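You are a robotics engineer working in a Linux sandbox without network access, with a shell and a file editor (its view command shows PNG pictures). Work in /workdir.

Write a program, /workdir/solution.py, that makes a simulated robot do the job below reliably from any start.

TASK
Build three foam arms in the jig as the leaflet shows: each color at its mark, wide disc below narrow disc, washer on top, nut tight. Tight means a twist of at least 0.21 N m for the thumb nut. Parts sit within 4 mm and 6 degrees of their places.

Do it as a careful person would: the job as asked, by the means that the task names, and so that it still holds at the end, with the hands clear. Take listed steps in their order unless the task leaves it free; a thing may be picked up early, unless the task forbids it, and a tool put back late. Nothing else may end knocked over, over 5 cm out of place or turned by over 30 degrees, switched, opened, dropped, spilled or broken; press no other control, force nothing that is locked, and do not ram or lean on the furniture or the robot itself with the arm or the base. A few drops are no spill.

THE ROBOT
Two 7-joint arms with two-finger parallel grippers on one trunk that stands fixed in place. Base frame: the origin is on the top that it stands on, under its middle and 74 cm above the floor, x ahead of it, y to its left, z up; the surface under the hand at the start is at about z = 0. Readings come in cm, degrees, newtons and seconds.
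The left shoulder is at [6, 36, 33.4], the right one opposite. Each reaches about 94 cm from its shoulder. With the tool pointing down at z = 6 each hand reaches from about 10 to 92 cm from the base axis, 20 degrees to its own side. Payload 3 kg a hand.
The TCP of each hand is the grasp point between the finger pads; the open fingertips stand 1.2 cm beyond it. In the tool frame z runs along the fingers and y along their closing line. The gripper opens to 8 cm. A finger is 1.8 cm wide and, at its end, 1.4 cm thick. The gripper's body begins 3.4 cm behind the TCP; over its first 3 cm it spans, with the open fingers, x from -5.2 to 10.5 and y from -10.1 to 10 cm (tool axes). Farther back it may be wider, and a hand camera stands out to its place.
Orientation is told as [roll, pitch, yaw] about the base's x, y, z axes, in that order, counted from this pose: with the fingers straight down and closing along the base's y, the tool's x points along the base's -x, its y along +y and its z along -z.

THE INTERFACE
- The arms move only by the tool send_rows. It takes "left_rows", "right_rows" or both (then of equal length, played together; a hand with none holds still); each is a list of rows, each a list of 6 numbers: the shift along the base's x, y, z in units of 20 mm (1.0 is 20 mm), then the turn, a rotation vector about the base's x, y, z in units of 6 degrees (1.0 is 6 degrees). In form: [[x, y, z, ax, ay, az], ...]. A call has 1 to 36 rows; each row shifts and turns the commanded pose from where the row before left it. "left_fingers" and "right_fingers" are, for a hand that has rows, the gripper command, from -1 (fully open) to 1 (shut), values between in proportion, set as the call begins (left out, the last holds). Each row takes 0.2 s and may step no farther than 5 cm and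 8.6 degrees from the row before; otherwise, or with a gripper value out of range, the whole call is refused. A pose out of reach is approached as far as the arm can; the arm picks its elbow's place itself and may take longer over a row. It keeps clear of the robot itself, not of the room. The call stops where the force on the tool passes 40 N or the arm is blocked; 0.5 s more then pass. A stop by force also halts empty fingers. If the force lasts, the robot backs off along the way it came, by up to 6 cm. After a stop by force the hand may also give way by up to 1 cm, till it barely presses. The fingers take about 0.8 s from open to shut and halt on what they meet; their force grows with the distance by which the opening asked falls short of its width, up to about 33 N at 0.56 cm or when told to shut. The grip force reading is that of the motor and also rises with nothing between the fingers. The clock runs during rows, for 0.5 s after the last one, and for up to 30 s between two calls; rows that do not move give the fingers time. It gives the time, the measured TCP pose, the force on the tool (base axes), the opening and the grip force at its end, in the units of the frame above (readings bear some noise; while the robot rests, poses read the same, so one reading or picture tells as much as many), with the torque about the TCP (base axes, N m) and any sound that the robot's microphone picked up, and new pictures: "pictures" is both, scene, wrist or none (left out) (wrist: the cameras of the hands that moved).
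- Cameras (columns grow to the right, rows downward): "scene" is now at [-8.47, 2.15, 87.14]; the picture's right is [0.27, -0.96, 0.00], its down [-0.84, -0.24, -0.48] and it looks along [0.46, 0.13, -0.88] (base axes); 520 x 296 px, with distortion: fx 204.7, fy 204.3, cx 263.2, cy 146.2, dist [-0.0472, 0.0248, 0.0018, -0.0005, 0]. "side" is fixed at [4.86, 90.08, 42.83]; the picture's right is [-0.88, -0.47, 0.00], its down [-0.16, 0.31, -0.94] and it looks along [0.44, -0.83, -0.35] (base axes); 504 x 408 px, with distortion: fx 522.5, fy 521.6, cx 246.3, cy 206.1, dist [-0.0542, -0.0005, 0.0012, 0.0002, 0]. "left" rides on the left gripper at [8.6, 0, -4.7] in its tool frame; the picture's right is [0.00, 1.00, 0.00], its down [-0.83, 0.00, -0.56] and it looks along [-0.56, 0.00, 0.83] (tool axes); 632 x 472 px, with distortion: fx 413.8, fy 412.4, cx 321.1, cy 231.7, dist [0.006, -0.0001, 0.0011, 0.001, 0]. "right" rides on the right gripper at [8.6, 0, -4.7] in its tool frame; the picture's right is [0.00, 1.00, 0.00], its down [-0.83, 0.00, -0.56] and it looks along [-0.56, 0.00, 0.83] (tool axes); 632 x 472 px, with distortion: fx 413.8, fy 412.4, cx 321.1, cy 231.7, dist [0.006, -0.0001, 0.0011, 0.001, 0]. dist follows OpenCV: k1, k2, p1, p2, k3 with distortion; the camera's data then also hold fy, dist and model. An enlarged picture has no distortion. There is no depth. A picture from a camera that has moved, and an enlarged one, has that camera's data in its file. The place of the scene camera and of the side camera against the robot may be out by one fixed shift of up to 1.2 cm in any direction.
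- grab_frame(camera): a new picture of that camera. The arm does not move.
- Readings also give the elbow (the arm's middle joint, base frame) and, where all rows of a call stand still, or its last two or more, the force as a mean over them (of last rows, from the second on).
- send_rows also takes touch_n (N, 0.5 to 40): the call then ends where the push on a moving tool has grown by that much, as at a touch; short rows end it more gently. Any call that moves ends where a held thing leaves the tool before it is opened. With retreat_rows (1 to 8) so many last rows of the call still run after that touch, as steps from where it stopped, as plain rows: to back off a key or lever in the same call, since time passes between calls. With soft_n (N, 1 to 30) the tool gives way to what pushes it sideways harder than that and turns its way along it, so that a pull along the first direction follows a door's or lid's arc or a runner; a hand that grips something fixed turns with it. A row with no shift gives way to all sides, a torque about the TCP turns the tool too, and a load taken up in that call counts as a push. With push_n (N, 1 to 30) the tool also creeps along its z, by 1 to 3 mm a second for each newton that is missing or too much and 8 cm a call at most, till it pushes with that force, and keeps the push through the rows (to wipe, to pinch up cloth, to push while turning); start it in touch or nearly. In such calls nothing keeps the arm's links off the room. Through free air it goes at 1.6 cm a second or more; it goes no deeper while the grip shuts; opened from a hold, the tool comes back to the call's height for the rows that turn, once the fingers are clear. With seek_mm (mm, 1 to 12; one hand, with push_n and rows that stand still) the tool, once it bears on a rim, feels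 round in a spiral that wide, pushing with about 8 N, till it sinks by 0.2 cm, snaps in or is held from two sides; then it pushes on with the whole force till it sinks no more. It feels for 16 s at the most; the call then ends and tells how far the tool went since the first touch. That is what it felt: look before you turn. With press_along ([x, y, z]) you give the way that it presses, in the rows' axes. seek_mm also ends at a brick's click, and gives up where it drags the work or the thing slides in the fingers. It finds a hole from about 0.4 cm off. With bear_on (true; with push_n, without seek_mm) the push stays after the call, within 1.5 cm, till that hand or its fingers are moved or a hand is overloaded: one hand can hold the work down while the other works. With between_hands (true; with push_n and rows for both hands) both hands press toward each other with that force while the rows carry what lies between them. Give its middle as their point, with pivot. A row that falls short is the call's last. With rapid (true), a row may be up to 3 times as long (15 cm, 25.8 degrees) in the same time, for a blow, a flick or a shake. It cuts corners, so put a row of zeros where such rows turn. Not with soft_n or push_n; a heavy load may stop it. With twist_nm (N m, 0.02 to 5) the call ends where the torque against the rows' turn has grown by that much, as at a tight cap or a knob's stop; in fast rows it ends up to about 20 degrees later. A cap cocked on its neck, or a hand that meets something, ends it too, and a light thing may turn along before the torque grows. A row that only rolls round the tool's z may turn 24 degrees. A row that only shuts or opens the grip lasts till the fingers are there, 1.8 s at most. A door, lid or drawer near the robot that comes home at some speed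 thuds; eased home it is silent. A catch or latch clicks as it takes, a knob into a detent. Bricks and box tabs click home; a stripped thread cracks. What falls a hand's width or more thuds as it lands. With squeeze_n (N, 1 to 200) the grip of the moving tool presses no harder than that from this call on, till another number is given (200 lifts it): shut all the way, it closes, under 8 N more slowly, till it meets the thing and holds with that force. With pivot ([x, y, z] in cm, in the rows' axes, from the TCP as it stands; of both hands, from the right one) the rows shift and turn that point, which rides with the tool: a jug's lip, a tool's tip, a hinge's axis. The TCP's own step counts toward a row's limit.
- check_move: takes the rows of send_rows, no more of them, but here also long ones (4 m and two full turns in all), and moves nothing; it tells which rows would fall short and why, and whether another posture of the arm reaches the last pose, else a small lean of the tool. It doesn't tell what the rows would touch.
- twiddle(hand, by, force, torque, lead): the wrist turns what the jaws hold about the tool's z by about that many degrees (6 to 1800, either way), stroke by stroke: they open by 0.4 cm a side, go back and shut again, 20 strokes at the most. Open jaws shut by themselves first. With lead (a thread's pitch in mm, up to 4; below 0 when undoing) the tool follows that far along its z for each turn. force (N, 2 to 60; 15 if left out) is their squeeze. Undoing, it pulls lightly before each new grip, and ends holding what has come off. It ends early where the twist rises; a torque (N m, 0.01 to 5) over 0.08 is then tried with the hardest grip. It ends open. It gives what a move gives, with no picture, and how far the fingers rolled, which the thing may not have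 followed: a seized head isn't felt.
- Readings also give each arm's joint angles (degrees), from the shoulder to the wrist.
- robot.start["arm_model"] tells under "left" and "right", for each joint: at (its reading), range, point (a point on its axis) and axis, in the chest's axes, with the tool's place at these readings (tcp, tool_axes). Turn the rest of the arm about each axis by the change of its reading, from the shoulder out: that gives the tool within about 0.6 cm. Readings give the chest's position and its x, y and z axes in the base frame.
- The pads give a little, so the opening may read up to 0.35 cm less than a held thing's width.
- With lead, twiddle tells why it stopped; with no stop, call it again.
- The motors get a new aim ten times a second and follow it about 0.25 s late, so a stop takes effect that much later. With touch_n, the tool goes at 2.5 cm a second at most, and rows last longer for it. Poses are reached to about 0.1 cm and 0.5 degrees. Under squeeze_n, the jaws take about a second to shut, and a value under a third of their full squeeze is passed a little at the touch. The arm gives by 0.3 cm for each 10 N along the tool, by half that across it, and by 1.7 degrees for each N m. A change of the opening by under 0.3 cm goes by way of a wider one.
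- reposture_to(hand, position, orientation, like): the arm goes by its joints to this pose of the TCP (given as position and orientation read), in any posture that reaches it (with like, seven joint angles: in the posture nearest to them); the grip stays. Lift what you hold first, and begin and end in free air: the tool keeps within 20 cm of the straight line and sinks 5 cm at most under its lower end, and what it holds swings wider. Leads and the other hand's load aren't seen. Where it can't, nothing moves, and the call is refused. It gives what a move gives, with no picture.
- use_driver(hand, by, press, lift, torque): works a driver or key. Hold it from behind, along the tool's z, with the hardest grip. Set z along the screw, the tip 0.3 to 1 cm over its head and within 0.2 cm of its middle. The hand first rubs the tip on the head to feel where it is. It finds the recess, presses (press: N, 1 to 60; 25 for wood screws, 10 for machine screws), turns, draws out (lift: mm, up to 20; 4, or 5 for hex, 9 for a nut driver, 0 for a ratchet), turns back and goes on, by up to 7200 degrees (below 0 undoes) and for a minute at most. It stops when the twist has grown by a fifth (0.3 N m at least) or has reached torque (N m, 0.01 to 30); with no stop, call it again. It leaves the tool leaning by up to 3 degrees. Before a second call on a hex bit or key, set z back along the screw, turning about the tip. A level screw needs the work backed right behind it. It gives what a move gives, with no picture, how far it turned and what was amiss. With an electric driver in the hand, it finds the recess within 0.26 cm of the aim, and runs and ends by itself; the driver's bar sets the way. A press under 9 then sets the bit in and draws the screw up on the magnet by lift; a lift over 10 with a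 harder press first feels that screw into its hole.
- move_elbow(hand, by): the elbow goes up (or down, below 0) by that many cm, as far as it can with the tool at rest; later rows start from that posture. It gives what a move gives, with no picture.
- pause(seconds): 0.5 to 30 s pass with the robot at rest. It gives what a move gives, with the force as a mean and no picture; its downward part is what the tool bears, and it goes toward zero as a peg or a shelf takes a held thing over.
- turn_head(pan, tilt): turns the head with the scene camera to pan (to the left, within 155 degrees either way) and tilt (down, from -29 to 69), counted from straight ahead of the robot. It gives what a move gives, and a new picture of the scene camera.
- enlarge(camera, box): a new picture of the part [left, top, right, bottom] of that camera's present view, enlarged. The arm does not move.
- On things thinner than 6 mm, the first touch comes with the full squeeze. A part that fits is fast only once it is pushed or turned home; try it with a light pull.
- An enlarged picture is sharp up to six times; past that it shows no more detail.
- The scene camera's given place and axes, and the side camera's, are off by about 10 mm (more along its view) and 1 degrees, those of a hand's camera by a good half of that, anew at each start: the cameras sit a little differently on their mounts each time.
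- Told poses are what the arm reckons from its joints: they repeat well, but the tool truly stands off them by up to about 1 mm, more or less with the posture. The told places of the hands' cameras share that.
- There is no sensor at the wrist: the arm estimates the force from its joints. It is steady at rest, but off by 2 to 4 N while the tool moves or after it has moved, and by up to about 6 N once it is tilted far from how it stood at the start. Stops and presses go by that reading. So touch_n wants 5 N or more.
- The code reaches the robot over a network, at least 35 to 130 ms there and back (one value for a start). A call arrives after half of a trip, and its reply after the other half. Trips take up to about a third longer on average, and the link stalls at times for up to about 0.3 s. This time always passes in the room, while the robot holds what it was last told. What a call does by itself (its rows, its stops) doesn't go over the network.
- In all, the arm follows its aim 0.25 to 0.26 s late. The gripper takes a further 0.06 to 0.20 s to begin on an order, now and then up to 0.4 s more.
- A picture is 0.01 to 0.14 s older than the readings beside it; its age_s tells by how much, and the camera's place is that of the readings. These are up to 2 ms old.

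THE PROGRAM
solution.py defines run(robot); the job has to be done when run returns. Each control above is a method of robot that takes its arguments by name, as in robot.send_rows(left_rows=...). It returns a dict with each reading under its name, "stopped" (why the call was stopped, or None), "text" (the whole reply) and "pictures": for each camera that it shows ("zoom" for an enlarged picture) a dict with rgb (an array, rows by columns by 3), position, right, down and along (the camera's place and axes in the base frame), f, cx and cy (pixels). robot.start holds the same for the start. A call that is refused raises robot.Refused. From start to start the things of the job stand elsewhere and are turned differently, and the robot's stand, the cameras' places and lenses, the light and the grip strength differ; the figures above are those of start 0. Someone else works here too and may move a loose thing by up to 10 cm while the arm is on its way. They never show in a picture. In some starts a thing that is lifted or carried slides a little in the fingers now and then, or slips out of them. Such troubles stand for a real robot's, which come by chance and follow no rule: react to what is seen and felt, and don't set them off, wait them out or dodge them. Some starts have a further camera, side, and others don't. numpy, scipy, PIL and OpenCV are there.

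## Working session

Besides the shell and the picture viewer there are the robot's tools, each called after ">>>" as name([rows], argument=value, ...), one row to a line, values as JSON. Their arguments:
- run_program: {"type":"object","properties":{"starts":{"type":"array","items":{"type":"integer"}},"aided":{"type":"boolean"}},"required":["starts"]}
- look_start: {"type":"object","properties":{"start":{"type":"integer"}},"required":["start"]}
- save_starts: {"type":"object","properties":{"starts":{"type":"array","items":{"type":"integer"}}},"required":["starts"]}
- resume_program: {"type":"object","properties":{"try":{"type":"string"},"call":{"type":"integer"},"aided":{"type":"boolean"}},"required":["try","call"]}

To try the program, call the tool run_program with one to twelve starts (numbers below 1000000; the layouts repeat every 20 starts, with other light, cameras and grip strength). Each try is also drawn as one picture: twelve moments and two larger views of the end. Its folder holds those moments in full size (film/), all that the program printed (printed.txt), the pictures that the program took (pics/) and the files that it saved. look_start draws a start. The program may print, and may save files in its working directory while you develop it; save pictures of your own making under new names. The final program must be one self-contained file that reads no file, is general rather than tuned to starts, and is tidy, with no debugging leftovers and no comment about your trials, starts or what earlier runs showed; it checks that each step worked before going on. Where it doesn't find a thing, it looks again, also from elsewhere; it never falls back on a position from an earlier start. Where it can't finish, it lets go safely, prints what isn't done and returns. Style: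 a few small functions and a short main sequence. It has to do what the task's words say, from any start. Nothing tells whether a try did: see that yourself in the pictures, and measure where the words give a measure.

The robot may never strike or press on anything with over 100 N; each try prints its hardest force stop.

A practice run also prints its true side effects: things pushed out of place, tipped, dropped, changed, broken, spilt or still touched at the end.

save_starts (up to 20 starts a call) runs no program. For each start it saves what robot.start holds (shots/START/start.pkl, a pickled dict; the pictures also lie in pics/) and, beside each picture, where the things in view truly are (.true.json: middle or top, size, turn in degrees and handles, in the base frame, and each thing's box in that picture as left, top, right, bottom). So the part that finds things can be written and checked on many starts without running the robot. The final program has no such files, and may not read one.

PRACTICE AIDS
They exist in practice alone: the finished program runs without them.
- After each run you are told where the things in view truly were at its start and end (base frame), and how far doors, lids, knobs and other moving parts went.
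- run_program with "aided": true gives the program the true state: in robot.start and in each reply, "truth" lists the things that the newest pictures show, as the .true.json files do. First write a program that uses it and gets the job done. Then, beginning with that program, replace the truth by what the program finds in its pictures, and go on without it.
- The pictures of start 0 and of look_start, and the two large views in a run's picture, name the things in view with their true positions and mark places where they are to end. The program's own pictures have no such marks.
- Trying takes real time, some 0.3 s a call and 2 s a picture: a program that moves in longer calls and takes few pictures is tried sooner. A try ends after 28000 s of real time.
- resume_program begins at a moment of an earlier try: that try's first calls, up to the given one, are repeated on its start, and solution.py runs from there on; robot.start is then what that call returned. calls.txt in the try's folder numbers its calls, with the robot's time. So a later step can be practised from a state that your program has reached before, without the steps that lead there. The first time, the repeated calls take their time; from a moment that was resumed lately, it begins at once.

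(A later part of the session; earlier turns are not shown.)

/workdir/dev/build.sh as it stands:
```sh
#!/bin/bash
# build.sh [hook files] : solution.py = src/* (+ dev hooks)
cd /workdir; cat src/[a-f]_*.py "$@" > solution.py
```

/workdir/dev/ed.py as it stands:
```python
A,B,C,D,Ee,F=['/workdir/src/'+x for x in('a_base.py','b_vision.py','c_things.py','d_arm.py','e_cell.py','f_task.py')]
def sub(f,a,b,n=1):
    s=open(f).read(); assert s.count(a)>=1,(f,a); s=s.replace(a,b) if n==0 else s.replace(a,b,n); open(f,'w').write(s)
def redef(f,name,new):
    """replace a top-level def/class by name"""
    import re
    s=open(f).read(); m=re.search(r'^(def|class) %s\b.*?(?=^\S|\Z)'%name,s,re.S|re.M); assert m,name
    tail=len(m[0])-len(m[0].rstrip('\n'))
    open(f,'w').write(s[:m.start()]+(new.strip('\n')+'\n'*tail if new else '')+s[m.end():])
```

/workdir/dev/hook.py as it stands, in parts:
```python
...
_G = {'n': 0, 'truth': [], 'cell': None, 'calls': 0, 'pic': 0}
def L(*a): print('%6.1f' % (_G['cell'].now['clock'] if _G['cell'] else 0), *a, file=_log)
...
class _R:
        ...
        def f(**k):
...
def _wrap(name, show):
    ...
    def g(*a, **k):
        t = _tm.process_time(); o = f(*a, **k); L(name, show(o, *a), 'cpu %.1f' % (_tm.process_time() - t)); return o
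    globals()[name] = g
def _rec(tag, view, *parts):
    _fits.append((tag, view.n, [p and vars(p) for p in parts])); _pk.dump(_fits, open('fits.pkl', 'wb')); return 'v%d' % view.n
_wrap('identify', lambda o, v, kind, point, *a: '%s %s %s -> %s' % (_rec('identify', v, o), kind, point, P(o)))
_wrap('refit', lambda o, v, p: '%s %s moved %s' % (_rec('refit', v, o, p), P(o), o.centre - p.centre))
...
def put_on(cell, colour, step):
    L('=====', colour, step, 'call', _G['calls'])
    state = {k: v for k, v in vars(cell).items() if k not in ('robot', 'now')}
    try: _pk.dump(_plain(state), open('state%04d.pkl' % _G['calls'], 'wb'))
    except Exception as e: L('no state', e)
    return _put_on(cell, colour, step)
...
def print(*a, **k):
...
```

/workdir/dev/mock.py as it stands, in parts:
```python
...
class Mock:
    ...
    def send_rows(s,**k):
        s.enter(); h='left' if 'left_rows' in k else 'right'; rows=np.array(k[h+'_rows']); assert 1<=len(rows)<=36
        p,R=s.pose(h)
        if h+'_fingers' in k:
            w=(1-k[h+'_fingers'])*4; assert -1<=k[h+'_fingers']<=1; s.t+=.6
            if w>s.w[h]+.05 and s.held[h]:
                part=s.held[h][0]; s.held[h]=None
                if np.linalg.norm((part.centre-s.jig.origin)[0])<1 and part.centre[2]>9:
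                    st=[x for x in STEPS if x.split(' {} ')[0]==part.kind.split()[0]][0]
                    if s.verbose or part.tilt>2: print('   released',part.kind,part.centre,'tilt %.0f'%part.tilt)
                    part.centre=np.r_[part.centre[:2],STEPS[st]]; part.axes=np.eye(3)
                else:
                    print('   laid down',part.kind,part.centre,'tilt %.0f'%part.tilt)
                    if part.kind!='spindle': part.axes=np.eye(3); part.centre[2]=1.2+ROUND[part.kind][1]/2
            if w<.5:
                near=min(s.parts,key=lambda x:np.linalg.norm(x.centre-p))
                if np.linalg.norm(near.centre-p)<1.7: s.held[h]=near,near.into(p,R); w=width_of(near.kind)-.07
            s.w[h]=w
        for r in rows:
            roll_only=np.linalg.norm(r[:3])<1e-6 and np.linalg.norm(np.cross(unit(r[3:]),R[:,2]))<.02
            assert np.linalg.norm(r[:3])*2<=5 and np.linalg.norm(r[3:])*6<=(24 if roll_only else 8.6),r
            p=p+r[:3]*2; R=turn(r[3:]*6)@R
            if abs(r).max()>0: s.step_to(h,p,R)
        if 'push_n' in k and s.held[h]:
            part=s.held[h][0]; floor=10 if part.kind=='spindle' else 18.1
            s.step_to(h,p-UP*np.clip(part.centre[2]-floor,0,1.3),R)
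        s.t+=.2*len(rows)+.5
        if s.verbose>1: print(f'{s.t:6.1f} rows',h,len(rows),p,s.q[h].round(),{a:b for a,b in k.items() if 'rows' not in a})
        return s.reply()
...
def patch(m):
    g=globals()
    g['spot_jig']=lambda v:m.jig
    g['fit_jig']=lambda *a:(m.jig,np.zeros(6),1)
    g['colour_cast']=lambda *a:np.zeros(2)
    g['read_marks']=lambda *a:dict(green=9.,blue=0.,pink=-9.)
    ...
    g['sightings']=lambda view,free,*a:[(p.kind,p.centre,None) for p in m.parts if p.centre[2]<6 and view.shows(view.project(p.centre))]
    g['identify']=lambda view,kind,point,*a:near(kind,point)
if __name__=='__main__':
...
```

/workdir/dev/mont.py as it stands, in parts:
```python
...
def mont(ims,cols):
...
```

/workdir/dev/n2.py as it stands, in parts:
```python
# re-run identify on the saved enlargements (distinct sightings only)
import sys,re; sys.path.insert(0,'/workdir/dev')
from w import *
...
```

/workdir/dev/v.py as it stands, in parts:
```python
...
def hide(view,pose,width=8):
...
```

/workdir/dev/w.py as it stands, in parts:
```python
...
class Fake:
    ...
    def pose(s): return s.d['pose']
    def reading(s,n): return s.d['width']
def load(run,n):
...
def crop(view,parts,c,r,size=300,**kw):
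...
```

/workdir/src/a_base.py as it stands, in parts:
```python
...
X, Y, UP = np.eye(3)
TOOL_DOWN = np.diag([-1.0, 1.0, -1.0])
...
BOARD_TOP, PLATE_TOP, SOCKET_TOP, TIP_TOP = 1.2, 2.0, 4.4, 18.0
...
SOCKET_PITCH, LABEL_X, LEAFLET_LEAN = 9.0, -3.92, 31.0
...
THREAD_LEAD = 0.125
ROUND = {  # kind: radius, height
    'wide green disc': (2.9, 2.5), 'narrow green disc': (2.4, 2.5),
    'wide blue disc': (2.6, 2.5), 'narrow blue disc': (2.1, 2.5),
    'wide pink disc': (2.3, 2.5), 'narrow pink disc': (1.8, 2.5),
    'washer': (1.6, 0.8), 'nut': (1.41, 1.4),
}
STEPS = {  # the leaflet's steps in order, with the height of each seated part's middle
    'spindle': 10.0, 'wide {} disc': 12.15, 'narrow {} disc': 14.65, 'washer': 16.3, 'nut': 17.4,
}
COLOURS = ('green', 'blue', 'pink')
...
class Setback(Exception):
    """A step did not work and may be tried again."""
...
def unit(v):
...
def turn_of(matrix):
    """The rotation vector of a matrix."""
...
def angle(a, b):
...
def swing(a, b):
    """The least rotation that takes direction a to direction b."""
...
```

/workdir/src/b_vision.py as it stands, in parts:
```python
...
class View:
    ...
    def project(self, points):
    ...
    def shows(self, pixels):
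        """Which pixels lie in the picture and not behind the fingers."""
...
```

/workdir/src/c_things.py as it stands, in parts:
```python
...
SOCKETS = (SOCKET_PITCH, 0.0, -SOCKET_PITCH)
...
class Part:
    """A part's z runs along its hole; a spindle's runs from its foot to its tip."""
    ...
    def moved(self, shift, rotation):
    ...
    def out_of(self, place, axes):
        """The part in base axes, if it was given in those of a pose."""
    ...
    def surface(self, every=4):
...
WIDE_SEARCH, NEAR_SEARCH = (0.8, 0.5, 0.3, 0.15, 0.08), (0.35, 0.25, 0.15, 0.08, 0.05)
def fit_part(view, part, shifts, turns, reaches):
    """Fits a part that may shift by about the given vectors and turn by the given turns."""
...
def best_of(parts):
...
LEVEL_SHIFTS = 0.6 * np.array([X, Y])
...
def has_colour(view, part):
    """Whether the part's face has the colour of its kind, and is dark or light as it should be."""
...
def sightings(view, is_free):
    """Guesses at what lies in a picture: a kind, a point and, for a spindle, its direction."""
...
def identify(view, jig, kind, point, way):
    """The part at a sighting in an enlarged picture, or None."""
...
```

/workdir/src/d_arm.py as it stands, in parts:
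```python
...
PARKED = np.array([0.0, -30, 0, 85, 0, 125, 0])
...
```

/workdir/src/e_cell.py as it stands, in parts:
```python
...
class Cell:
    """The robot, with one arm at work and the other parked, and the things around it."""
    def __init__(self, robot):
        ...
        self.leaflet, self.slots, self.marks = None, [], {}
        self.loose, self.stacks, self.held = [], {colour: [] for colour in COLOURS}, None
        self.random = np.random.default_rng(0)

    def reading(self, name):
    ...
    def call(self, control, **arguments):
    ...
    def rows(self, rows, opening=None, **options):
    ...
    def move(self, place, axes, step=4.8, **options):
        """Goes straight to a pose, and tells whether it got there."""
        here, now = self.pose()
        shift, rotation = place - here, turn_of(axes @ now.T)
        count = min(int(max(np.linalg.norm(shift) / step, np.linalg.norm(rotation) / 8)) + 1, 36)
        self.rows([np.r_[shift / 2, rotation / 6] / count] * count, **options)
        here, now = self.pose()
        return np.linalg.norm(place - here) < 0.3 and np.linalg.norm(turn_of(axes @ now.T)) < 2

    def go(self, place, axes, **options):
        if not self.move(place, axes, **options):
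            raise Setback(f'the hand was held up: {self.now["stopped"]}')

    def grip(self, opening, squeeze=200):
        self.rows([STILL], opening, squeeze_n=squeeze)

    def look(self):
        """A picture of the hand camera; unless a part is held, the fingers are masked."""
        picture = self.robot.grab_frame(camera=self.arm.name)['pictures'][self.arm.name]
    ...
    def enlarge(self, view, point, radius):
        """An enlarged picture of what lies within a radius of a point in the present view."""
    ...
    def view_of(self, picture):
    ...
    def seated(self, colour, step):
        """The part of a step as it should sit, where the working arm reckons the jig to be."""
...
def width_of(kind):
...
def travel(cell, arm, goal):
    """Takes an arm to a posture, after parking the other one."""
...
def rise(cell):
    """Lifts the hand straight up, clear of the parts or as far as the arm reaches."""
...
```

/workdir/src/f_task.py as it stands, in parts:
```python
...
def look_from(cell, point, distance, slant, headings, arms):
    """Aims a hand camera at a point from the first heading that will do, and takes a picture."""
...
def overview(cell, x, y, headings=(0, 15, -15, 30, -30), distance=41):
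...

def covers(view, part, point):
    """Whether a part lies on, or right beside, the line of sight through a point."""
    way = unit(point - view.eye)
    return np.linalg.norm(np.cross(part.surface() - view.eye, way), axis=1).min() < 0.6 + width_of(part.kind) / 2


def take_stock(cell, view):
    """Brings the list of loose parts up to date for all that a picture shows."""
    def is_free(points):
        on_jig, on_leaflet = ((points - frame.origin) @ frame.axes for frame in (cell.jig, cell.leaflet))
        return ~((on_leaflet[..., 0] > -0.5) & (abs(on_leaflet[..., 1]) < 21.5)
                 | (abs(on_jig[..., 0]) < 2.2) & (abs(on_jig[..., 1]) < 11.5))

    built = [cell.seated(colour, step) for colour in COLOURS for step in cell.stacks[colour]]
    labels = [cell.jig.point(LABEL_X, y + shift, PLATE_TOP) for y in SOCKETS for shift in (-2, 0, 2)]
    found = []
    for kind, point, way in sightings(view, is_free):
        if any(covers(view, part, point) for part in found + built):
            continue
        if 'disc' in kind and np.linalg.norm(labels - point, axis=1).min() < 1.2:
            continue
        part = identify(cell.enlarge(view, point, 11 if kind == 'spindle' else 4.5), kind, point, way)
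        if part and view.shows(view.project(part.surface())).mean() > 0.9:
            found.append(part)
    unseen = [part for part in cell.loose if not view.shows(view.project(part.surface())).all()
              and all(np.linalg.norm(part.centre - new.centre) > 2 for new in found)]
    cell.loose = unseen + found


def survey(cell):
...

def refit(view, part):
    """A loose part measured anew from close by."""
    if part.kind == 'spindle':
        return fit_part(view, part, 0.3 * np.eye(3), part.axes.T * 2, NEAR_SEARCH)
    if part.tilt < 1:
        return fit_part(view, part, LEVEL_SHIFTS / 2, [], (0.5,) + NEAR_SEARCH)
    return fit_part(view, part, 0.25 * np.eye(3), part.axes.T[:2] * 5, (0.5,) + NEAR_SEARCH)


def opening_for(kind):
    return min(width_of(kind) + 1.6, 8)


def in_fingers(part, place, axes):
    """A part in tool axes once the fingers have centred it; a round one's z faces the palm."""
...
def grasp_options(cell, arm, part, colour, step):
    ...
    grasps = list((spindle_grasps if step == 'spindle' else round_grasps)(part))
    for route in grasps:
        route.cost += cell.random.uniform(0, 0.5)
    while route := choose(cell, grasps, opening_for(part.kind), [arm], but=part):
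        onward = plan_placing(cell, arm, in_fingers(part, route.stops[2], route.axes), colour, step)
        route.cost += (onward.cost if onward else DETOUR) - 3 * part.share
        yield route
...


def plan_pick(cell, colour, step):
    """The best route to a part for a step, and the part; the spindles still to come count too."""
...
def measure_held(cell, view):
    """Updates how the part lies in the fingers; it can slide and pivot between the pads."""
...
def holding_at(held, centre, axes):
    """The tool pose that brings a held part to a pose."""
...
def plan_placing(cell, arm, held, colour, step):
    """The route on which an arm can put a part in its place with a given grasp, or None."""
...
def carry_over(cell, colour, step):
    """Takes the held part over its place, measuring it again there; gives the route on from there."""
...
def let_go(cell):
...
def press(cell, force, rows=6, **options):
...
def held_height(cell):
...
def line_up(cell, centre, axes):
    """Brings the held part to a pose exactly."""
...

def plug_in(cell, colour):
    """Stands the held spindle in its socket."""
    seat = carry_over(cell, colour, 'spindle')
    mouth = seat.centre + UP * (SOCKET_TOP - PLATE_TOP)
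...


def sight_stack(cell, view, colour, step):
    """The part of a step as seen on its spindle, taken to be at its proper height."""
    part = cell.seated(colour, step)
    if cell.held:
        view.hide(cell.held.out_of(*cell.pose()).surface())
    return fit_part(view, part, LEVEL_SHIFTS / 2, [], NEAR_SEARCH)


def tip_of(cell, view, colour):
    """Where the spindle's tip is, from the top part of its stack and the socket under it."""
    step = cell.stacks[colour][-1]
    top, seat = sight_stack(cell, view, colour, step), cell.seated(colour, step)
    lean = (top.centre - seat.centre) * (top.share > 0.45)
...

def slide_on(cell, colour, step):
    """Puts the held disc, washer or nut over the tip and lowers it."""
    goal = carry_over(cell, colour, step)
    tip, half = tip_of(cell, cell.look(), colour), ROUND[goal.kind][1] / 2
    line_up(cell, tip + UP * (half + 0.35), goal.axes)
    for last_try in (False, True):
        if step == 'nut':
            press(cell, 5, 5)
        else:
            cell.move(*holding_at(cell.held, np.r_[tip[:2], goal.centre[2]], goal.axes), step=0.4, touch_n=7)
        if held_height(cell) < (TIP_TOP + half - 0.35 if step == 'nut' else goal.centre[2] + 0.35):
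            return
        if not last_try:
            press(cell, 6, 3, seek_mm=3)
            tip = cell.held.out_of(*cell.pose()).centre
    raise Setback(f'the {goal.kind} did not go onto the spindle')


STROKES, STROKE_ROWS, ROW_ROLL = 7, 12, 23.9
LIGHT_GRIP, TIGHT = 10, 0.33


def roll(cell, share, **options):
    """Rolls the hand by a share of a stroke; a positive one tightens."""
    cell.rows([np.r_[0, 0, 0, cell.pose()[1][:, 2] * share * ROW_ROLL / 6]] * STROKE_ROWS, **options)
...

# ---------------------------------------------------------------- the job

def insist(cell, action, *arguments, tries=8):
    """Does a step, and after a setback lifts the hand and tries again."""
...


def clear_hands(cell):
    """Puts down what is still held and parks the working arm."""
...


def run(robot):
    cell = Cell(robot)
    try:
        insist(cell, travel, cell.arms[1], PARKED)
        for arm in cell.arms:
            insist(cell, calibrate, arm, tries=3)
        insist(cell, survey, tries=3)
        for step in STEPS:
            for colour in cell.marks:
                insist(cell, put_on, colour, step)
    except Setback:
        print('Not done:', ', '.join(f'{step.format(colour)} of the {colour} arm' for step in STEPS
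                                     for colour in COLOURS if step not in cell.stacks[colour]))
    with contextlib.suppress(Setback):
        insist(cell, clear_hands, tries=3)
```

```bash
cd /workdir && grep -v '    #' runs/015_start17/log.txt | cut -c1-200 | grep -vE 'identify.*(None|disc|nut|washer)' | sed -n 9,60p
```

```text
  41.3 identify v33 spindle [23.5  43.92  2.4 ] -> spindle [24.02 39.88  3.87] tilt 89.9 sh 0.96 ERR [ 0.02 -0.12  0.27] truetilt 90 cpu 0.3
  55.4 survey Frame(origin=array([53.3 , 14.89,  0.  ]), yaw=np.float64(-0.05141251802776081)) ['narrow blue disc', 'narrow green disc', 'narrow pink disc', 'nut', 'nut', 'nut', 'nut', 'nut', 'spindle
  55.4 ===== green spindle call 80
  68.2 refit v66 spindle [36.96 39.87  3.67] tilt 89.6 sh 0.92 ERR [-0.04 -0.13  0.07] truetilt 90 moved [-0.01 -0.08  0.01] cpu 0.0
  76.6 measure_held v67 spindle [38.53 38.78 23.63] tilt 88.5 sh 0.82 ERR [ 0.03 -0.12  0.03] truetilt 90 intool [ 0.74 -0.01  0.24] [ 0.98  0.   -0.19] cpu 0.0
  79.5 measure_held v68 spindle [36.01 23.81 29.72] tilt 0.2 sh 0.93 ERR [0.01 0.01 0.12] truetilt 1 intool [ 0.8  -0.02  0.28] [ 0.98 -0.   -0.19] cpu 0.0
  81.8 measure_held v69 spindle [35.91 24.06 14.97] tilt 0.2 sh 0.92 ERR [ 0.01 -0.04  0.17] truetilt 1 intool [ 0.77 -0.03  0.27] [ 0.98 -0.   -0.19] cpu 0.0
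!!! At 91 s: the hand was held up: None.
  93.7 ===== green spindle call 102
  99.0 refit v70 spindle [30.51 39.91  3.69] tilt 89.7 sh 0.87 ERR [ 0.01 -0.09  0.09] truetilt 90 moved [ 0.03 -0.05  0.05] cpu 0.0
 107.4 measure_held v71 spindle [32.66 38.9  23.65] tilt 89.6 sh 0.53 ERR [ 0.26 -0.1   0.55] truetilt 85 intool [0.7  0.02 0.28] [ 0.98 -0.   -0.17] cpu 0.3
 110.6 measure_held v72 spindle [35.97 23.67 29.74] tilt 3.0 sh 0.75 ERR [0.17 0.27 0.14] truetilt 5 intool [ 0.81 -0.01  0.51] [ 0.98 -0.   -0.22] cpu 0.3
!!! At 112 s: the spindle slipped out of the fingers.
 115.3 ===== green spindle call 117
 120.5 refit v73 spindle [23.98 39.92  3.66] tilt 89.7 sh 0.93 ERR [-0.02 -0.08  0.06] truetilt 90 moved [ 0.   -0.06  0.01] cpu 0.0
 128.8 measure_held v74 spindle [26.88 39.47 23.66] tilt 89.0 sh 0.91 ERR [ 0.08 -0.13  0.06] truetilt 91 intool [ 1.17 -0.01  0.31] [ 0.99 -0.   -0.11] cpu 0.0
 131.4 measure_held v75 spindle [35.96 23.89 30.14] tilt 0.3 sh 0.90 ERR [-0.04 -0.01  0.14] truetilt 2 intool [ 1.23 -0.01  0.35] [ 0.99 -0.01 -0.11] cpu 0.0
!!! At 133 s: the hand was held up: stopped in row 4 (left hand): the force on the tool passed its limit at 43 N (the readings are from after the stop); the commanded pose is now the measured one.
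 133.8 ===== green spindle call 131
 134.9 measure_held v76 spindle [35.96 23.96 30.19] tilt 0.2 sh 0.90 ERR [-0.44 -0.74 -4.01] truetilt 8 intool [ 1.23 -0.01  0.35] [ 0.99 -0.01 -0.11] cpu 0.3
!!! At 137 s: the spindle slipped out of the fingers.
 139.6 ===== green spindle call 136
 141.5 identify v87 spindle [27.74 18.6   2.4 ] -> spindle [27.5  16.72  2.87] tilt 84.7 sh 0.97 ERR [-0.    0.02  0.07] truetilt 85 cpu 0.3
 159.3 refit v102 spindle [27.57 16.65  2.83] tilt 84.6 sh 0.89 ERR [ 0.07 -0.05  0.03] truetilt 85 moved [ 0.08 -0.07 -0.03] cpu 0.0
!!! At 163 s: the hand was held up: stopped in row 5 (right hand): the force on the tool passed its limit at 40 N (the readings are from after the stop); the commanded pose is now the measured one.
 165.9 ===== green spindle call 171
 167.9 identify v112 spindle [28.13 19.43  2.4 ] -> spindle [27.76 16.71  2.87] tilt 84.9 sh 0.91 ERR [0.06 0.01 0.07] truetilt 85 cpu 0.3
 180.4 refit v127 spindle [27.75 16.62  2.84] tilt 84.7 sh 0.86 ERR [ 0.05 -0.08  0.04] truetilt 85 moved [-0.01 -0.09 -0.03] cpu 0.0
!!! At 184 s: the hand was held up: stopped in row 4 (right hand): the force on the tool changed by as much as was asked; the commanded pose now lies on the row's line, as far along as the tool got.
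 187.4 ===== green spindle call 203
 224.9 identify v201 spindle [23.82 13.4   2.4 ] -> spindle [22.75 11.35  2.8 ] tilt 84.7 sh 0.83 ERR [-0.15  0.05  0.1 ] truetilt 85 cpu 0.3
 224.9 identify v203 spindle [28.82 20.4   2.4 ] -> spindle [27.86 16.51  2.69] tilt 85.0 sh 0.81 ERR [-0.14 -0.09 -0.11] truetilt 85 cpu 0.3
!!! At 225 s: there is no room to grasp a spindle.
 234.0 ===== green spindle call 303
 263.5 identify v293 spindle [23.77 13.3   2.4 ] -> spindle [22.79 11.39  2.84] tilt 84.7 sh 0.81 ERR [-0.11  0.09  0.14] truetilt 85 cpu 0.3
 263.5 identify v294 spindle [28.77 20.1   2.4 ] -> spindle [27.9  16.53  2.71] tilt 84.8 sh 0.78 ERR [-0.1  -0.07 -0.09] truetilt 85 cpu 0.3
!!! At 264 s: there is no room to grasp a spindle.
!!! Not done: spindle of the green arm, spindle of the blue arm, spindle of the pink arm, wide green disc of the green arm, wide blue disc of the blue arm, wide pink disc of the pink arm, narrow green
 273.9 END cpu 75 calls 399
```

```bash
cd /workdir && python3 - <<'E'
import sys; sys.path.insert(0,'/workdir/dev')
from ed import *
# --- cell
sub(Ee,"""        \"\"\"Goes straight to a pose, and tells whether it got there.\"\"\"
""","""        \"\"\"Goes straight toward a pose.\"\"\"
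""")
sub(Ee,"""        here, now = self.pose()
        return np.linalg.norm(place - here) < 0.3 and np.linalg.norm(turn_of(axes @ now.T)) < 2

    def go(self, place, axes, **options):
        if not self.move(place, axes, **options):
            raise Setback(f'the hand was held up: {self.now["stopped"]}')
""","""
    def go(self, place, axes, **options):
        \"\"\"Goes straight to a pose, and checks that the hand got there.\"\"\"
        self.move(place, axes, **options)
        (here, now), stopped = self.pose(), self.now['stopped']
        if (np.linalg.norm(place - here) > (0.3 if stopped else 0.8)
                or np.linalg.norm(turn_of(axes @ now.T)) > 3):
            raise Setback(f'the hand fell short of its aim ({stopped or "no stop"})')
""")
sub(Ee,"""        self.loose, self.stacks, self.held = [], {colour: [] for colour in COLOURS}, None
""","""        self.loose, self.stacks, self.held = [], {colour: [] for colour in COLOURS}, None
        self.begun = None  # the colour and step for which a part was last picked up
""")
# --- looking
redef(F,'covers','''
def covers(view, part, point):
    """Whether a part lies on, or right beside, the line of sight through a point."""
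    off_line = np.linalg.norm(np.cross(part.surface() - view.eye, unit(point - view.eye)), axis=1)
    return off_line.min() < 0.6 or np.cross(unit(point - view.eye), part.centre - view.eye) @ np.cross(
        unit(point - view.eye), part.centre - view.eye) < (width_of(part.kind) / 2) ** 2
''') if False else None
redef(F,'take_stock','''
def take_stock(cell, view):
    """Adds the loose parts that a picture shows in full, in place of what was known there."""
    def is_free(points):
        on_jig, on_leaflet = ((points - frame.origin) @ frame.axes for frame in (cell.jig, cell.leaflet))
        return ~((on_leaflet[..., 0] > -0.5) & (abs(on_leaflet[..., 1]) < 21.5)
                 | (abs(on_jig[..., 0]) < 2.2) & (abs(on_jig[..., 1]) < 11.5))

    def in_sight(part):
        return view.shows(view.project(part.surface())).mean() > 0.95

    settled = [cell.seated(colour, step) for colour in COLOURS for step in cell.stacks[colour]]
    settled += [part for part in cell.loose if not in_sight(part)]
    labels = [cell.jig.point(LABEL_X, y + shift, PLATE_TOP) for y in SOCKETS for shift in (-2, 0, 2)]
    for kind, point, way in sightings(view, is_free):
        on_label = 'disc' in kind and np.linalg.norm(labels - point, axis=1).min() < 1.2
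        if on_label or any(covers(view, part, point) for part in settled):
            continue
        part = identify(cell.enlarge(view, point, 11 if kind == 'spindle' else 4.5), cell.jig, kind, point, way)
        if part and in_sight(part):
            settled.append(part)
            cell.loose = [old for old in cell.loose if np.linalg.norm(old.centre - part.centre) > 2] + [part]
''')
redef(F,'find','''
def find(cell, kind, count):
    """Seeks ever farther from the hand, until so many loose parts of a kind are known."""
    near, sweep = cell.pose()[0], [(0, y) for y in (-27, 0, 27)]
    wider = [(x, y) for x in (-10, 9) for y in (-42, -14, 14, 42)]
    outlooks = [(*spot, headings) for spots, headings in (
        (sweep, (0, 15, -15, 30, -30)), (wider, (0, 45, -45, 90, -90)), (sweep + wider, (70, -70, 120, -120, 180)))
        for spot in sorted(spots, key=lambda spot: np.linalg.norm(cell.jig.point(*spot, 0) - near))]
    while sum(part.kind == kind for part in cell.loose) < count:
        if not outlooks:
            raise Setback(f'a {kind} was not found')
        try:
            take_stock(cell, overview(cell, *outlooks.pop(0)))
        except Setback as setback:
            print(f'Looking elsewhere: {setback}.')
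''')
redef(F,'refit','''
def refit(view, part):
    """A loose part measured anew from close by."""
    if part.kind == 'spindle':
        seen = fit_part(view, part, 0.3 * np.eye(3), part.axes.T * 2, NEAR_SEARCH)
    elif part.tilt < 1:
        seen = fit_part(view, part, LEVEL_SHIFTS / 2, [], (0.5,) + NEAR_SEARCH)
    else:
        seen = fit_part(view, part, 0.25 * np.eye(3), part.axes.T[:2] * 5, (0.5,) + NEAR_SEARCH)
    if seen.share < 0.55 or np.linalg.norm(seen.centre - part.centre) > 0.9 or not has_colour(view, seen):
        raise Setback(f'the {part.kind} is no longer where it was')
    return seen
''')
sub(F,"DETOUR) - 3 * part.share","DETOUR) + 10 * (1 - part.share)")
redef(F,'pick','''
def close_in(cell, part, route):
    """Brings the open fingers round a part, once two pictures agree on where it lies."""
    place, axes = route.stops[2], route.axes
    cell.go(route.stops[1], axes, opening=8)
    for picture in range(4):
        before, part = part, refit(cell.look(), part)
        change = swing(before.axis, part.axis)
        place, axes = part.centre + change @ (place - before.centre), change @ axes
        if picture and np.linalg.norm(part.centre - before.centre) < 0.25:
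            cell.go(place, axes, step=1, touch_n=12)
            return part
        cell.go(place - 4 * axes[:, 2], axes, opening=opening_for(part.kind))
    raise Setback(f'the {part.kind} does not lie still')


def pick(cell, colour, step):
    """Grasps a part for a step and lifts it."""
    kind = step.format(colour)
    find(cell, kind, sum(step.format(other) == kind and step not in cell.stacks[other] for other in COLOURS))
    route, part = plan_pick(cell, colour, step)
    if route is None:
        cell.loose = [part for part in cell.loose if part.kind != kind]
        raise Setback(f'there is no room to grasp a {kind}')
    travel(cell, route.arm, route.joints)
    cell.loose.remove(part)
    part = close_in(cell, part, route)
    cell.grip(0)
    if abs(cell.reading('grip_width') - width_of(kind) + 0.1) > 0.3:
        cell.grip(opening_for(kind))
        raise Setback(f'the fingers did not close on the {kind}')
    place, axes = cell.pose()
    cell.held, cell.begun = in_fingers(part, place, axes), (colour, step)
    cell.move(place + 2 * UP, axes, step=1.5)
    if angle(axes[:, 2], -UP) > 12:
        cell.move(place + 2 * UP - 6 * axes[:, 2], axes)
    rise(cell)
    measure_held(cell, cell.look())
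''')
redef(F,'sight_stack','''
def sight_stack(cell, view, colour, step):
    """The part of a step as seen on its spindle: at its seat's height, a nut anywhere on the thread."""
    part = cell.seated(colour, step)
    if cell.held:
        view.hide(cell.held.out_of(*cell.pose()).surface())
    if step != 'nut':
        return fit_part(view, part, LEVEL_SHIFTS / 2, [], NEAR_SEARCH)
    part.centre[:2] = tip_of(cell, view, colour, 'narrow {} disc')[:2]
    return best_of([fit_part(view, part.moved(UP * lift, np.zeros(3)), np.diag([0.06, 0.06, 0.3]), [], NEAR_SEARCH)
                    for lift in (0, 0.5, 1.0)])
''')
redef(F,'tip_of','''
def tip_of(cell, view, colour, step):
    """Where a spindle's tip is, by the part of a step and the socket under it."""
    part, seat = sight_stack(cell, view, colour, step), cell.seated(colour, step)
    lean = (part.centre - seat.centre) * (part.share > 0.45)
    return np.r_[(seat.centre + lean * (1.3 if 'wide' in step or step == 'spindle' else 1))[:2], TIP_TOP]
''')
redef(F,'slide_on','''
def slide_on(cell, colour, step):
    """Puts the held disc, washer or nut over the tip, lowers it and lets it go."""
    goal = carry_over(cell, colour, step)
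    tip, half = tip_of(cell, cell.look(), colour, cell.stacks[colour][-1]), ROUND[goal.kind][1] / 2
    line_up(cell, tip + UP * (half + 0.35), goal.axes)
    for last_try in (False, True):
        if step == 'nut':
            press(cell, 5, 5)
        else:
            cell.move(*holding_at(cell.held, np.r_[tip[:2], goal.centre[2]], goal.axes), step=0.4, touch_n=7)
        if held_height(cell) < (TIP_TOP + half - 0.35 if step == 'nut' else goal.centre[2] + 0.35):
            let_go(cell)
            return rise(cell)
        if not last_try:
            press(cell, 6, 3, seek_mm=3)
            tip = cell.held.out_of(*cell.pose()).centre
    raise Setback(f'the {goal.kind} did not go onto the spindle')


def outlooks_on(cell, part):
    """Pictures of a part on the jig: from where the hand is, then from other sides."""
    if cell.view_of(cell.camera()).shows(part.centre): pass
''') 
E
grep -n "outlooks_on" -A3 src/f_task.py | head; python3 - <<'E'
import sys; sys.path.insert(0,'/workdir/dev')
from ed import *
s=open(F).read()
i=s.index('def outlooks_on'); j=s.index('# ---------------------------------------------------------------- the job')
new='''def pictures_of(cell, point):
    """Pictures of a point over the jig: from where the hand is, then from other sides."""
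    yield cell.look()
    rise(cell)
    for headings in ((0, 30, -30), (60, -60, 90, -90), (-60, -90, -120, 180, 150, 120)):
        yield look_from(cell, point, 22, 30, headings, [cell.arm])


def check_stack(cell, colour, step):
    """The part of a step as seen on its spindle, or None; notes what the stack holds."""
    seat = cell.seated(colour, step)
    if step not in cell.stacks[colour]:
        cell.stacks[colour].append(step)
    for view in pictures_of(cell, seat.centre):
        if view.shows(view.project(seat.surface())).mean() > 0.6:
            part = sight_stack(cell, view, colour, step)
            if part.share > 0.55 and np.linalg.norm((part.centre - seat.centre)[:2]) < 0.5:
                return part
    cell.stacks[colour].pop()
    return None


# ---------------------------------------------------------------- tightening

STROKE_ROWS, ROW_ROLL = 12, 23.9
NUT_IN_HAND = Part('nut', 0.85 * UP, TOOL_DOWN)
LIGHT_GRIP, TIGHT = 10, 0.33


def roll(cell, share, **options):
    """Rolls the hand by a share of a stroke; a positive one tightens."""
    cell.rows([np.r_[0, 0, 0, cell.pose()[1][:, 2] * share * ROW_ROLL / 6]] * STROKE_ROWS, **options)


def take_nut(cell, centre, axes, squeeze):
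    """Closes the upright hand on the nut on its spindle."""
    cell.go(centre + NUT_IN_HAND.centre, swing(axes[:, 2], -UP) @ axes, opening=opening_for('nut'))
    cell.grip(0, squeeze)
    if abs(cell.reading('grip_width') - width_of('nut') + 0.1) > 0.3:
        cell.grip(opening_for('nut'))
        raise Setback('the fingers did not close on the nut on its spindle')


def run_down(cell, centre, axes):
    """Spins the nut down its thread with a light grip, which slips once the nut is seated."""
    heights = np.arange(centre[2], STEPS['nut'], -THREAD_LEAD * STROKE_ROWS * ROW_ROLL / 360)
    for stroke, height in enumerate(heights):
        take_nut(cell, np.r_[centre[:2], height], axes, LIGHT_GRIP)
        roll(cell, 1, **({} if stroke else {'push_n': 4}))
        cell.grip(opening_for('nut'))
        roll(cell, -1 if height > heights[-1] else -0.5)


def twist_home(cell, centre):
    for _ in range(8):
        take_nut(cell, np.r_[centre[:2], STEPS['nut']], cell.pose()[1], 200)
        cell.call('twiddle', hand=cell.arm.name, by=150, force=33, torque=TIGHT, lead=10 * THREAD_LEAD)
        if 'rose to the torque' in cell.now['text']:
            return
    raise Setback('the nut did not come tight')


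def tighten(cell, colour, nut):
    """Turns a nut that was seen on its spindle until it is tight, and checks that it is down."""
    route = plan_placing(cell, cell.arm, NUT_IN_HAND, colour, 'nut')
    if route is None:
        raise Setback('there is no room to turn the nut')
    travel(cell, cell.arm, route.joints)
    run_down(cell, nut.centre, route.axes)
    twist_home(cell, nut.centre)
    cell.grip(opening_for('nut'))
    rise(cell)
    nut = check_stack(cell, colour, 'nut')
    if nut is None or nut.centre[2] > STEPS['nut'] + 0.25:
        raise Setback('the nut is not down on its washer')


'''
s=s[:i]+new+s[j:]
i=s.index('def insist'); j=s.index('def clear_hands')
s=s[:i]+'''PATIENCE = 500  # seconds for one step


def put_on(cell, colour, step):
    """Brings one part to its place, unless an earlier try has left it there, and checks it."""
    part = not cell.held and cell.begun == (colour, step) and check_stack(cell, colour, step)
    if not part:
        if not cell.held:
            pick(cell, colour, step)
        (plug_in if step == 'spindle' else slide_on)(cell, colour, step)
        part = check_stack(cell, colour, step)
    if not part:
        raise Setback(f'the {step.format(colour)} was not seen in its place')
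    if step == 'nut':
        tighten(cell, colour, part)
    rise(cell)


def insist(cell, action, *arguments, tries=10):
    """Does a step, and after a setback lifts the hand and tries again."""
    deadline = cell.now['clock'] + PATIENCE
    for left in range(tries, 0, -1):
        try:
            return action(cell, *arguments)
        except Setback as setback:
            print(f'At {cell.now["clock"]:.0f} s: {setback}.')
            if left == 1 or cell.now['clock'] > deadline:
                raise
        with contextlib.suppress(Setback):
            rise(cell)
            if cell.held is None:
                cell.grip(8)


'''+s[j:]
open(F,'w').write(s)
sub(F,"def plug_in(cell, colour):","def plug_in(cell, colour, step):")
sub(F,"seat = carry_over(cell, colour, 'spindle')","seat = carry_over(cell, colour, step)")
redef(F,'run','''
def run(robot):
    cell, to_do = Cell(robot), [(colour, step) for step in STEPS for colour in COLOURS]
    try:
        insist(cell, travel, cell.arms[1], PARKED)
        for arm in cell.arms:
            insist(cell, calibrate, arm, tries=3)
        insist(cell, survey, tries=3)
        for step, colour in itertools.product(STEPS, cell.marks):
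            insist(cell, put_on, colour, step)
            to_do.remove((colour, step))
    except Setback:
        print('Not done:', ', '.join(f'{colour} {step.replace(" {}", "")}' for colour, step in to_do))
    with contextlib.suppress(Setback):
        insist(cell, clear_hands, tries=3)
''')
E
sed -n '/^def plug_in/,/^def sight_stack/p' src/f_task.py | tail -12; grep -n "cell.move\|cell.go" src/*.py | grep "if \|= cell"
```

```text
421:def outlooks_on(cell, part):
422-    """Pictures of a part on the jig: from where the hand is, then from other sides."""
423-    if cell.view_of(cell.camera()).shows(part.centre): pass
424-
            sought = True
        if held_height(cell) < seat.centre[2] + 0.12:
            break
    if held_height(cell) > seat.centre[2] + 0.35:
        raise Setback('the spindle did not go home')
    let_go(cell)
    place, axes = cell.pose()
    cell.go(place - 5 * axes[:, 2], axes)
    cell.grip(8)


def sight_stack(cell, view, colour, step):
```

```bash
cd /workdir && python3 - <<'E'
import sys; sys.path.insert(0,'/workdir/dev')
from ed import *
sub(F,"""NUT_IN_HAND = Part('nut', 0.85 * UP, TOOL_DOWN)
LIGHT_GRIP, TIGHT = 10, 0.33""","""NUT_DEPTH, LIGHT_GRIP, TIGHT = 0.85, 10, 0.33  # cm beyond the TCP, N, N m""")
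sub(F,"centre + NUT_IN_HAND.centre","centre + NUT_DEPTH * UP")
sub(F,"cell.arm, NUT_IN_HAND,","cell.arm, Part('nut', NUT_DEPTH * UP, TOOL_DOWN),")
H='/workdir/dev/hook.py'
sub(H,"lambda o, v, kind, point, *a:","lambda o, v, jig, kind, point, *a:")
sub(H,"""        t = _tm.process_time(); o = f(*a, **k); L(""","""        t = _tm.process_time()
        try: o = f(*a, **k)
        except Setback: L(name, 'raised; last view', _G['pic']); raise
        L(""")
M='/workdir/dev/mock.py'
sub(M,"lambda view,kind,point,*a:near","lambda view,jig,kind,point,*a:near")
sub(M,"part.centre=np.r_[part.centre[:2],STEPS[st]]; part.axes=np.eye(3)","part.centre=np.r_[part.centre[:2],part.centre[2] if st=='nut' else STEPS[st]]; part.axes=np.eye(3)")
E
cat dev/mockall.sh; V=0 OMP_NUM_THREADS=1 python3 -u dev/mock.py 0 2>&1 | tail; grep -E 'sight_stack' runs/015_start0/log.txt | cut -c1-150
```

```text
export OMP_NUM_THREADS=1 OPENBLAS_NUM_THREADS=1; cd /workdir
python3 -u dev/mock.py $1 > /tmp/m1.txt 2>&1 &
python3 -u dev/mock.py $2 > /tmp/m2.txt 2>&1; wait
grep -v "released nut" /tmp/m1.txt /tmp/m2.txt -h | cut -c1-130 | head -${3:-70}
== start 0 [36. 10.  0.] 15
   time 733 calls 493 cpu 22 max 3.0
  91.5 sight_stack v69 spindle [36.1  19.09 10.03] tilt 0.0 sh 0.84 ERR [0.1  0.09 0.03] truetilt 0 off [0.03 0.08 0.  ] cpu 0.0
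 126.9 sight_stack v74 spindle [35.99 10.01 10.03] tilt 0.0 sh 0.74 ERR [-0.01  0.01  0.03] truetilt 0 off [-0.07  0.01  0.  ] cpu 0.0
 164.4 sight_stack v79 spindle [36.01  1.02 10.03] tilt 0.0 sh 0.77 ERR [0.01 0.02 0.03] truetilt 0 off [-0.06  0.02  0.  ] cpu 0.0
 183.1 sight_stack v83 spindle [36.02 19.   10.03] tilt 0.0 sh 0.81 ERR [0.02 0.   0.03] truetilt 0 off [-0.04 -0.    0.  ] cpu 0.0
 190.5 sight_stack v84 wide green disc [36.07 19.02 12.18] tilt 0.0 sh 0.80 ERR [ 0.07  0.02 -0.02] truetilt 0 off [0.01 0.02 0.  ] cpu 0.0
 204.1 sight_stack v88 spindle [36.05  9.98 10.03] tilt 0.0 sh 0.71 ERR [ 0.05 -0.02  0.03] truetilt 0 off [-0.01 -0.03  0.  ] cpu 0.0
 211.8 sight_stack v89 wide blue disc [36.06  9.93 12.18] tilt 0.0 sh 0.74 ERR [ 0.06  0.03 -0.02] truetilt 0 off [ 0.   -0.07  0.  ] cpu 0.0
 247.2 sight_stack v105 spindle [36.07  0.96 10.03] tilt 0.0 sh 0.68 ERR [ 0.07 -0.04  0.03] truetilt 0 off [ 0.01 -0.04  0.  ] cpu 0.0
 254.5 sight_stack v106 wide pink disc [36.    1.02 12.18] tilt 0.0 sh 0.74 ERR [-0.    0.02 -0.02] truetilt 0 off [-0.06  0.02  0.  ] cpu 0.0
 268.8 sight_stack v110 wide green disc [36.04 19.   12.18] tilt 0.0 sh 0.86 ERR [ 0.04 -0.   -0.02] truetilt 0 off [-0.03 -0.    0.  ] cpu 0.0
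 275.9 sight_stack v111 narrow green disc [36.09 18.95 14.68] tilt 0.0 sh 0.85 ERR [-0.01 -0.05 -0.02] truetilt 0 off [ 0.03 -0.05  0.  ] cpu 0.0
 295.1 sight_stack v115 wide blue disc [36.08  9.95 12.18] tilt 0.0 sh 0.82 ERR [ 0.08  0.05 -0.02] truetilt 0 off [ 0.02 -0.05  0.  ] cpu 0.0
 302.1 sight_stack v116 narrow blue disc [36.07  9.95 14.68] tilt 0.0 sh 0.79 ERR [ 0.07  0.05 -0.02] truetilt 0 off [ 0.   -0.05  0.  ] cpu 0.0
 315.2 sight_stack v120 wide pink disc [36.06  1.04 12.18] tilt 0.0 sh 0.79 ERR [ 0.06  0.04 -0.02] truetilt 0 off [-0.    0.03  0.  ] cpu 0.0
 322.5 sight_stack v121 narrow pink disc [36.08  0.97 14.68] tilt 0.0 sh 0.75 ERR [ 0.08 -0.03 -0.02] truetilt 0 off [ 0.01 -0.03  0.  ] cpu 0.0
 338.2 sight_stack v125 narrow green disc [36.1  19.01 14.68] tilt 0.0 sh 0.86 ERR [ 0.    0.01 -0.02] truetilt 0 off [0.04 0.   0.  ] cpu 0.0
 344.2 sight_stack v126 washer [36.07 19.01 16.33] tilt 0.0 sh 0.75 ERR [0.07 0.01 0.03] truetilt 0 off [0.01 0.   0.  ] cpu 0.0
 359.9 sight_stack v130 narrow blue disc [36.06  9.93 14.68] tilt 0.0 sh 0.79 ERR [ 0.06  0.03 -0.02] truetilt 0 off [-0.   -0.08  0.  ] cpu 0.0
 365.7 sight_stack v131 washer [36.08  9.92 16.33] tilt 0.0 sh 0.74 ERR [0.08 0.02 0.03] truetilt 0 off [ 0.01 -0.08  0.  ] cpu 0.0
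 382.4 sight_stack v135 narrow pink disc [36.04  0.98 14.68] tilt 0.0 sh 0.81 ERR [ 0.04 -0.02 -0.02] truetilt 0 off [-0.03 -0.02  0.  ] cpu 0.0
 388.3 sight_stack v136 washer [36.1   0.99 16.33] tilt 0.0 sh 0.82 ERR [ 0.1  -0.01  0.03] truetilt 0 off [ 0.03 -0.01  0.  ] cpu 0.0
```

```bash
cd /workdir && cat > dev/n3.py <<'E'
# share of the NEXT (absent) part in the pictures that confirm a part
import sys; sys.path.insert(0,'/workdir/dev')
from w import *
class C:
    held=None
    def __init__(s,v): s.arm=s; s.jig=v.jig; s.marks=dict(green=9.,blue=0.,pink=-9.)
    seated=Cell.seated
S=list(STEPS); ims=[]
for n,col,k in ((84,'green',1),(89,'blue',1),(106,'pink',1),(111,'green',2),(116,'blue',2),(121,'pink',2),(126,'green',3),(131,'blue',3),(136,'pink',3)):
    v=load('015_start0',n); c=C(v); out=[]
    for st in S[k:k+2]:
        p=sight_stack(c,v,col,st); out.append('%s sh %.2f off %s col %d'%(st,p.share,p.centre-c.seated(col,st).centre,has_colour(v,p)))
    print(n,*out,sep=' | '); ims.append(crop(v,[p],p.centre,4,300))
cv2.imwrite('/workdir/m.png',mont(ims,5))
E
OMP_NUM_THREADS=1 python3 -u dev/n3.py
```

```text
84 | wide {} disc sh 0.80 off [0.01 0.02 0.  ] col 1 | narrow {} disc sh 0.24 off [-0.04  0.08  0.  ] col 1
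89 | wide {} disc sh 0.74 off [ 0.   -0.07  0.  ] col 1 | narrow {} disc sh 0.22 off [0.02 0.05 0.  ] col 1
106 | wide {} disc sh 0.74 off [-0.06  0.02  0.  ] col 1 | narrow {} disc sh 0.24 off [-0.01  0.01  0.  ] col 1
111 | narrow {} disc sh 0.85 off [ 0.03 -0.05  0.  ] col 1 | washer sh 0.38 off [-0.03 -0.19  0.  ] col 0
116 | narrow {} disc sh 0.79 off [ 0.   -0.05  0.  ] col 1 | washer sh 0.28 off [0.02 0.02 0.  ] col 0
121 | narrow {} disc sh 0.75 off [ 0.01 -0.03  0.  ] col 1 | washer sh 0.25 off [ 0.15 -0.2   0.  ] col 0
126 | washer sh 0.77 off [0.01 0.   0.  ] col 0 | nut sh 0.28 off [ 0.02 -0.02  0.06] col 1
131 | washer sh 0.75 off [ 0.01 -0.08  0.  ] col 1 | nut sh 0.23 off [-0.01 -0.11 -0.06] col 1
136 | washer sh 0.83 off [ 0.03 -0.01  0.  ] col 1 | nut sh 0.28 off [-0.   -0.04 -0.02] col 0
```

```bash
cd /workdir; bash dev/mockall.sh "2 10" "4 19" 30; bash dev/build.sh dev/hook.py; python3 -c "import ast;ast.parse(open('solution.py').read())"
```

```text
== start 2 [31.  0.  0.] 15
   !! row not reached left [16.8  2.   8.6] [ -56.2   -3.6  131.3  163.5    9.9   14.4 -207. ]
At 372 s: the hand fell short of its aim (no stop).
   !! row not reached left [16.8  2.   8.6] [ -56.2   -3.6  131.3  163.5    9.9   14.4 -207. ]
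At 398 s: the hand fell short of its aim (no stop).
   !! row not reached left [16.8  2.   8.6] [ -56.2   -3.6  131.3  163.5    9.9   14.4 -207. ]
At 424 s: the hand fell short of its aim (no stop).
   !! row not reached left [16.8  2.   8.6] [ -56.2   -3.6  131.3  163.5    9.9   14.4 -207. ]
At 450 s: the hand fell short of its aim (no stop).
   !! row not reached left [16.8  2.   8.6] [ -56.2   -3.6  131.3  163.5    9.9   14.4 -207. ]
At 476 s: the hand fell short of its aim (no stop).
   !! row not reached left [16.8  2.   8.6] [ -56.2   -3.6  131.3  163.5    9.9   14.4 -207. ]
At 502 s: the hand fell short of its aim (no stop).
   !! row not reached left [16.8  2.   8.6] [ -56.2   -3.6  131.3  163.5    9.9   14.4 -207. ]
At 528 s: the hand fell short of its aim (no stop).
   !! row not reached left [16.8  2.   8.6] [ -56.2   -3.6  131.3  163.5    9.9   14.4 -207. ]
At 553 s: the hand fell short of its aim (no stop).
   !! row not reached left [16.8  2.   8.6] [ -56.2   -3.6  131.3  163.5    9.9   14.4 -207. ]
At 579 s: the hand fell short of its aim (no stop).
   !! row not reached left [16.8  2.   8.6] [ -56.2   -3.6  131.3  163.5    9.9   14.4 -207. ]
At 605 s: the hand fell short of its aim (no stop).
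Not done: green nut, blue nut, pink nut
   time 613 calls 403 cpu 84 max 5.9
== start 10 [31.  0.  0.] 15
   time 737 calls 495 cpu 33 max 5.9
== start 4 [31.  0.  0.] 15
   laid down nut [ 39.  -23.    2.1] tilt 0
At 638 s: the nut lay badly in the fingers.
   time 779 calls 521 cpu 37 max 5.7
== start 19 [36.  5.  0.] 15
```

```bash
cd /workdir && V=2 OMP_NUM_THREADS=1 timeout 200 python3 -u dev/mock.py 2 2>&1 | grep -m1 -B9 "row not" | cut -c1-170; python3 - <<'E'
import pickle
s=pickle.load(open('/workdir/shots/2/start.pkl','rb'))
for h in('left','right'): print(s['arm_model'][h]['range'])
E
```

```text
 352.5 repost left [31. -9. 24.] [ 25.   2.  36. 132.  -1.  47.  17.]
 353.5 rows left 1 [31.  -9.  19.8] [ 25.   7.  36. 133.  -6.  41.  20.] {}
 354.3 rows left 1 [31.  -9.  19.8] [ 25.   7.  36. 133.  -6.  41.  20.] {}
 356.1 rows left 6 [31.  -9.  17.5] [ 26.  10.  35. 134.  -9.  38.  23.] {'touch_n': 7}
   released washer [31.  -9.  16.5] tilt 0
 357.5 rows left 1 [31.  -9.  17.5] [ 26.  10.  35. 134.  -9.  38.  23.] {'squeeze_n': 200, 'left_fingers': -0.20000000000000018}
 358.5 rows left 2 [31. -9. 24.] [ 24.   2.  37. 132.  -1.  47.  17.] {}
 367.8 repost left [23.3 -3.9 43.9] [-49.  25. 125. 114. -11.  95. -86.]
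 371.3 repost left [16.8  2.  24. ] [ -61.   38.  131.  158.  -35.   54. -186.]
   !! row not reached left [16.8  2.   8.6] [ -56.2   -3.6  131.3  163.5    9.9   14.4 -207. ]
[[-164.0, 164.0], [-99.0, 99.0], [-164.0, 164.0], [6.0, 174.0], [-164.0, 164.0], [-33.0, 179.0], [-209.0, 119.0]]
[[-164.0, 164.0], [-99.0, 99.0], [-164.0, 164.0], [6.0, 174.0], [-164.0, 164.0], [-33.0, 179.0], [-209.0, 119.0]]
```

```bash
cd /workdir && python3 - <<'E'
import sys; sys.path.insert(0,'/workdir/dev')
from ed import *
sub(Ee,"""        self.begun = None  # the colour and step for which a part was last picked up
""","""        self.tried = []  # the routes of all grasps so far
        self.begun = None  # the colour and step for which a part was last picked up
""")
sub(F,"""    for route in grasps:
        route.cost += cell.random.uniform(0, 0.5)
""","""    failed = [old.axes for old in cell.tried if np.linalg.norm(old.stops[2] - part.centre) < 2]
    for route in grasps:
        route.cost += cell.random.uniform(0, 0.5) + 6 * sum(abs(axes - route.axes).max() < 0.4 for axes in failed)
""")
sub(F,"""    cell.loose.remove(part)
    part = close_in""","""    cell.loose.remove(part)
    cell.tried.append(route)
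    part = close_in""")
H='/workdir/dev/hook.py'
sub(H,"if k not in ('robot', 'now')}","if k not in ('robot', 'now', 'tried')}")
E
OMP_NUM_THREADS=1 timeout 300 python3 -u dev/mock.py 2 2>&1 | cut -c1-150; bash dev/build.sh dev/hook.py
```

```text
== start 2 [31.  0.  0.] 15
   !! row not reached left [16.8  2.   8.6] [ -56.2   -3.6  131.3  163.5    9.9   14.4 -207. ]
At 371 s: the hand fell short of its aim (no stop).
At 505 s: no clear way was found.
At 511 s: no clear way was found.
At 518 s: no clear way was found.
At 525 s: no clear way was found.
   !! row not reached left [16.8  2.   8.6] [ -56.2   -3.6  131.3  163.5    9.9   14.4 -207. ]
At 547 s: the hand fell short of its aim (no stop).
   laid down nut [ 35. -23.   2.] tilt 0
At 583 s: the nut lay badly in the fingers.
   laid down nut [ 39.  -23.    2.1] tilt 0
At 744 s: the nut lay badly in the fingers.
   time 876 calls 573 cpu 76 max 5.8
```

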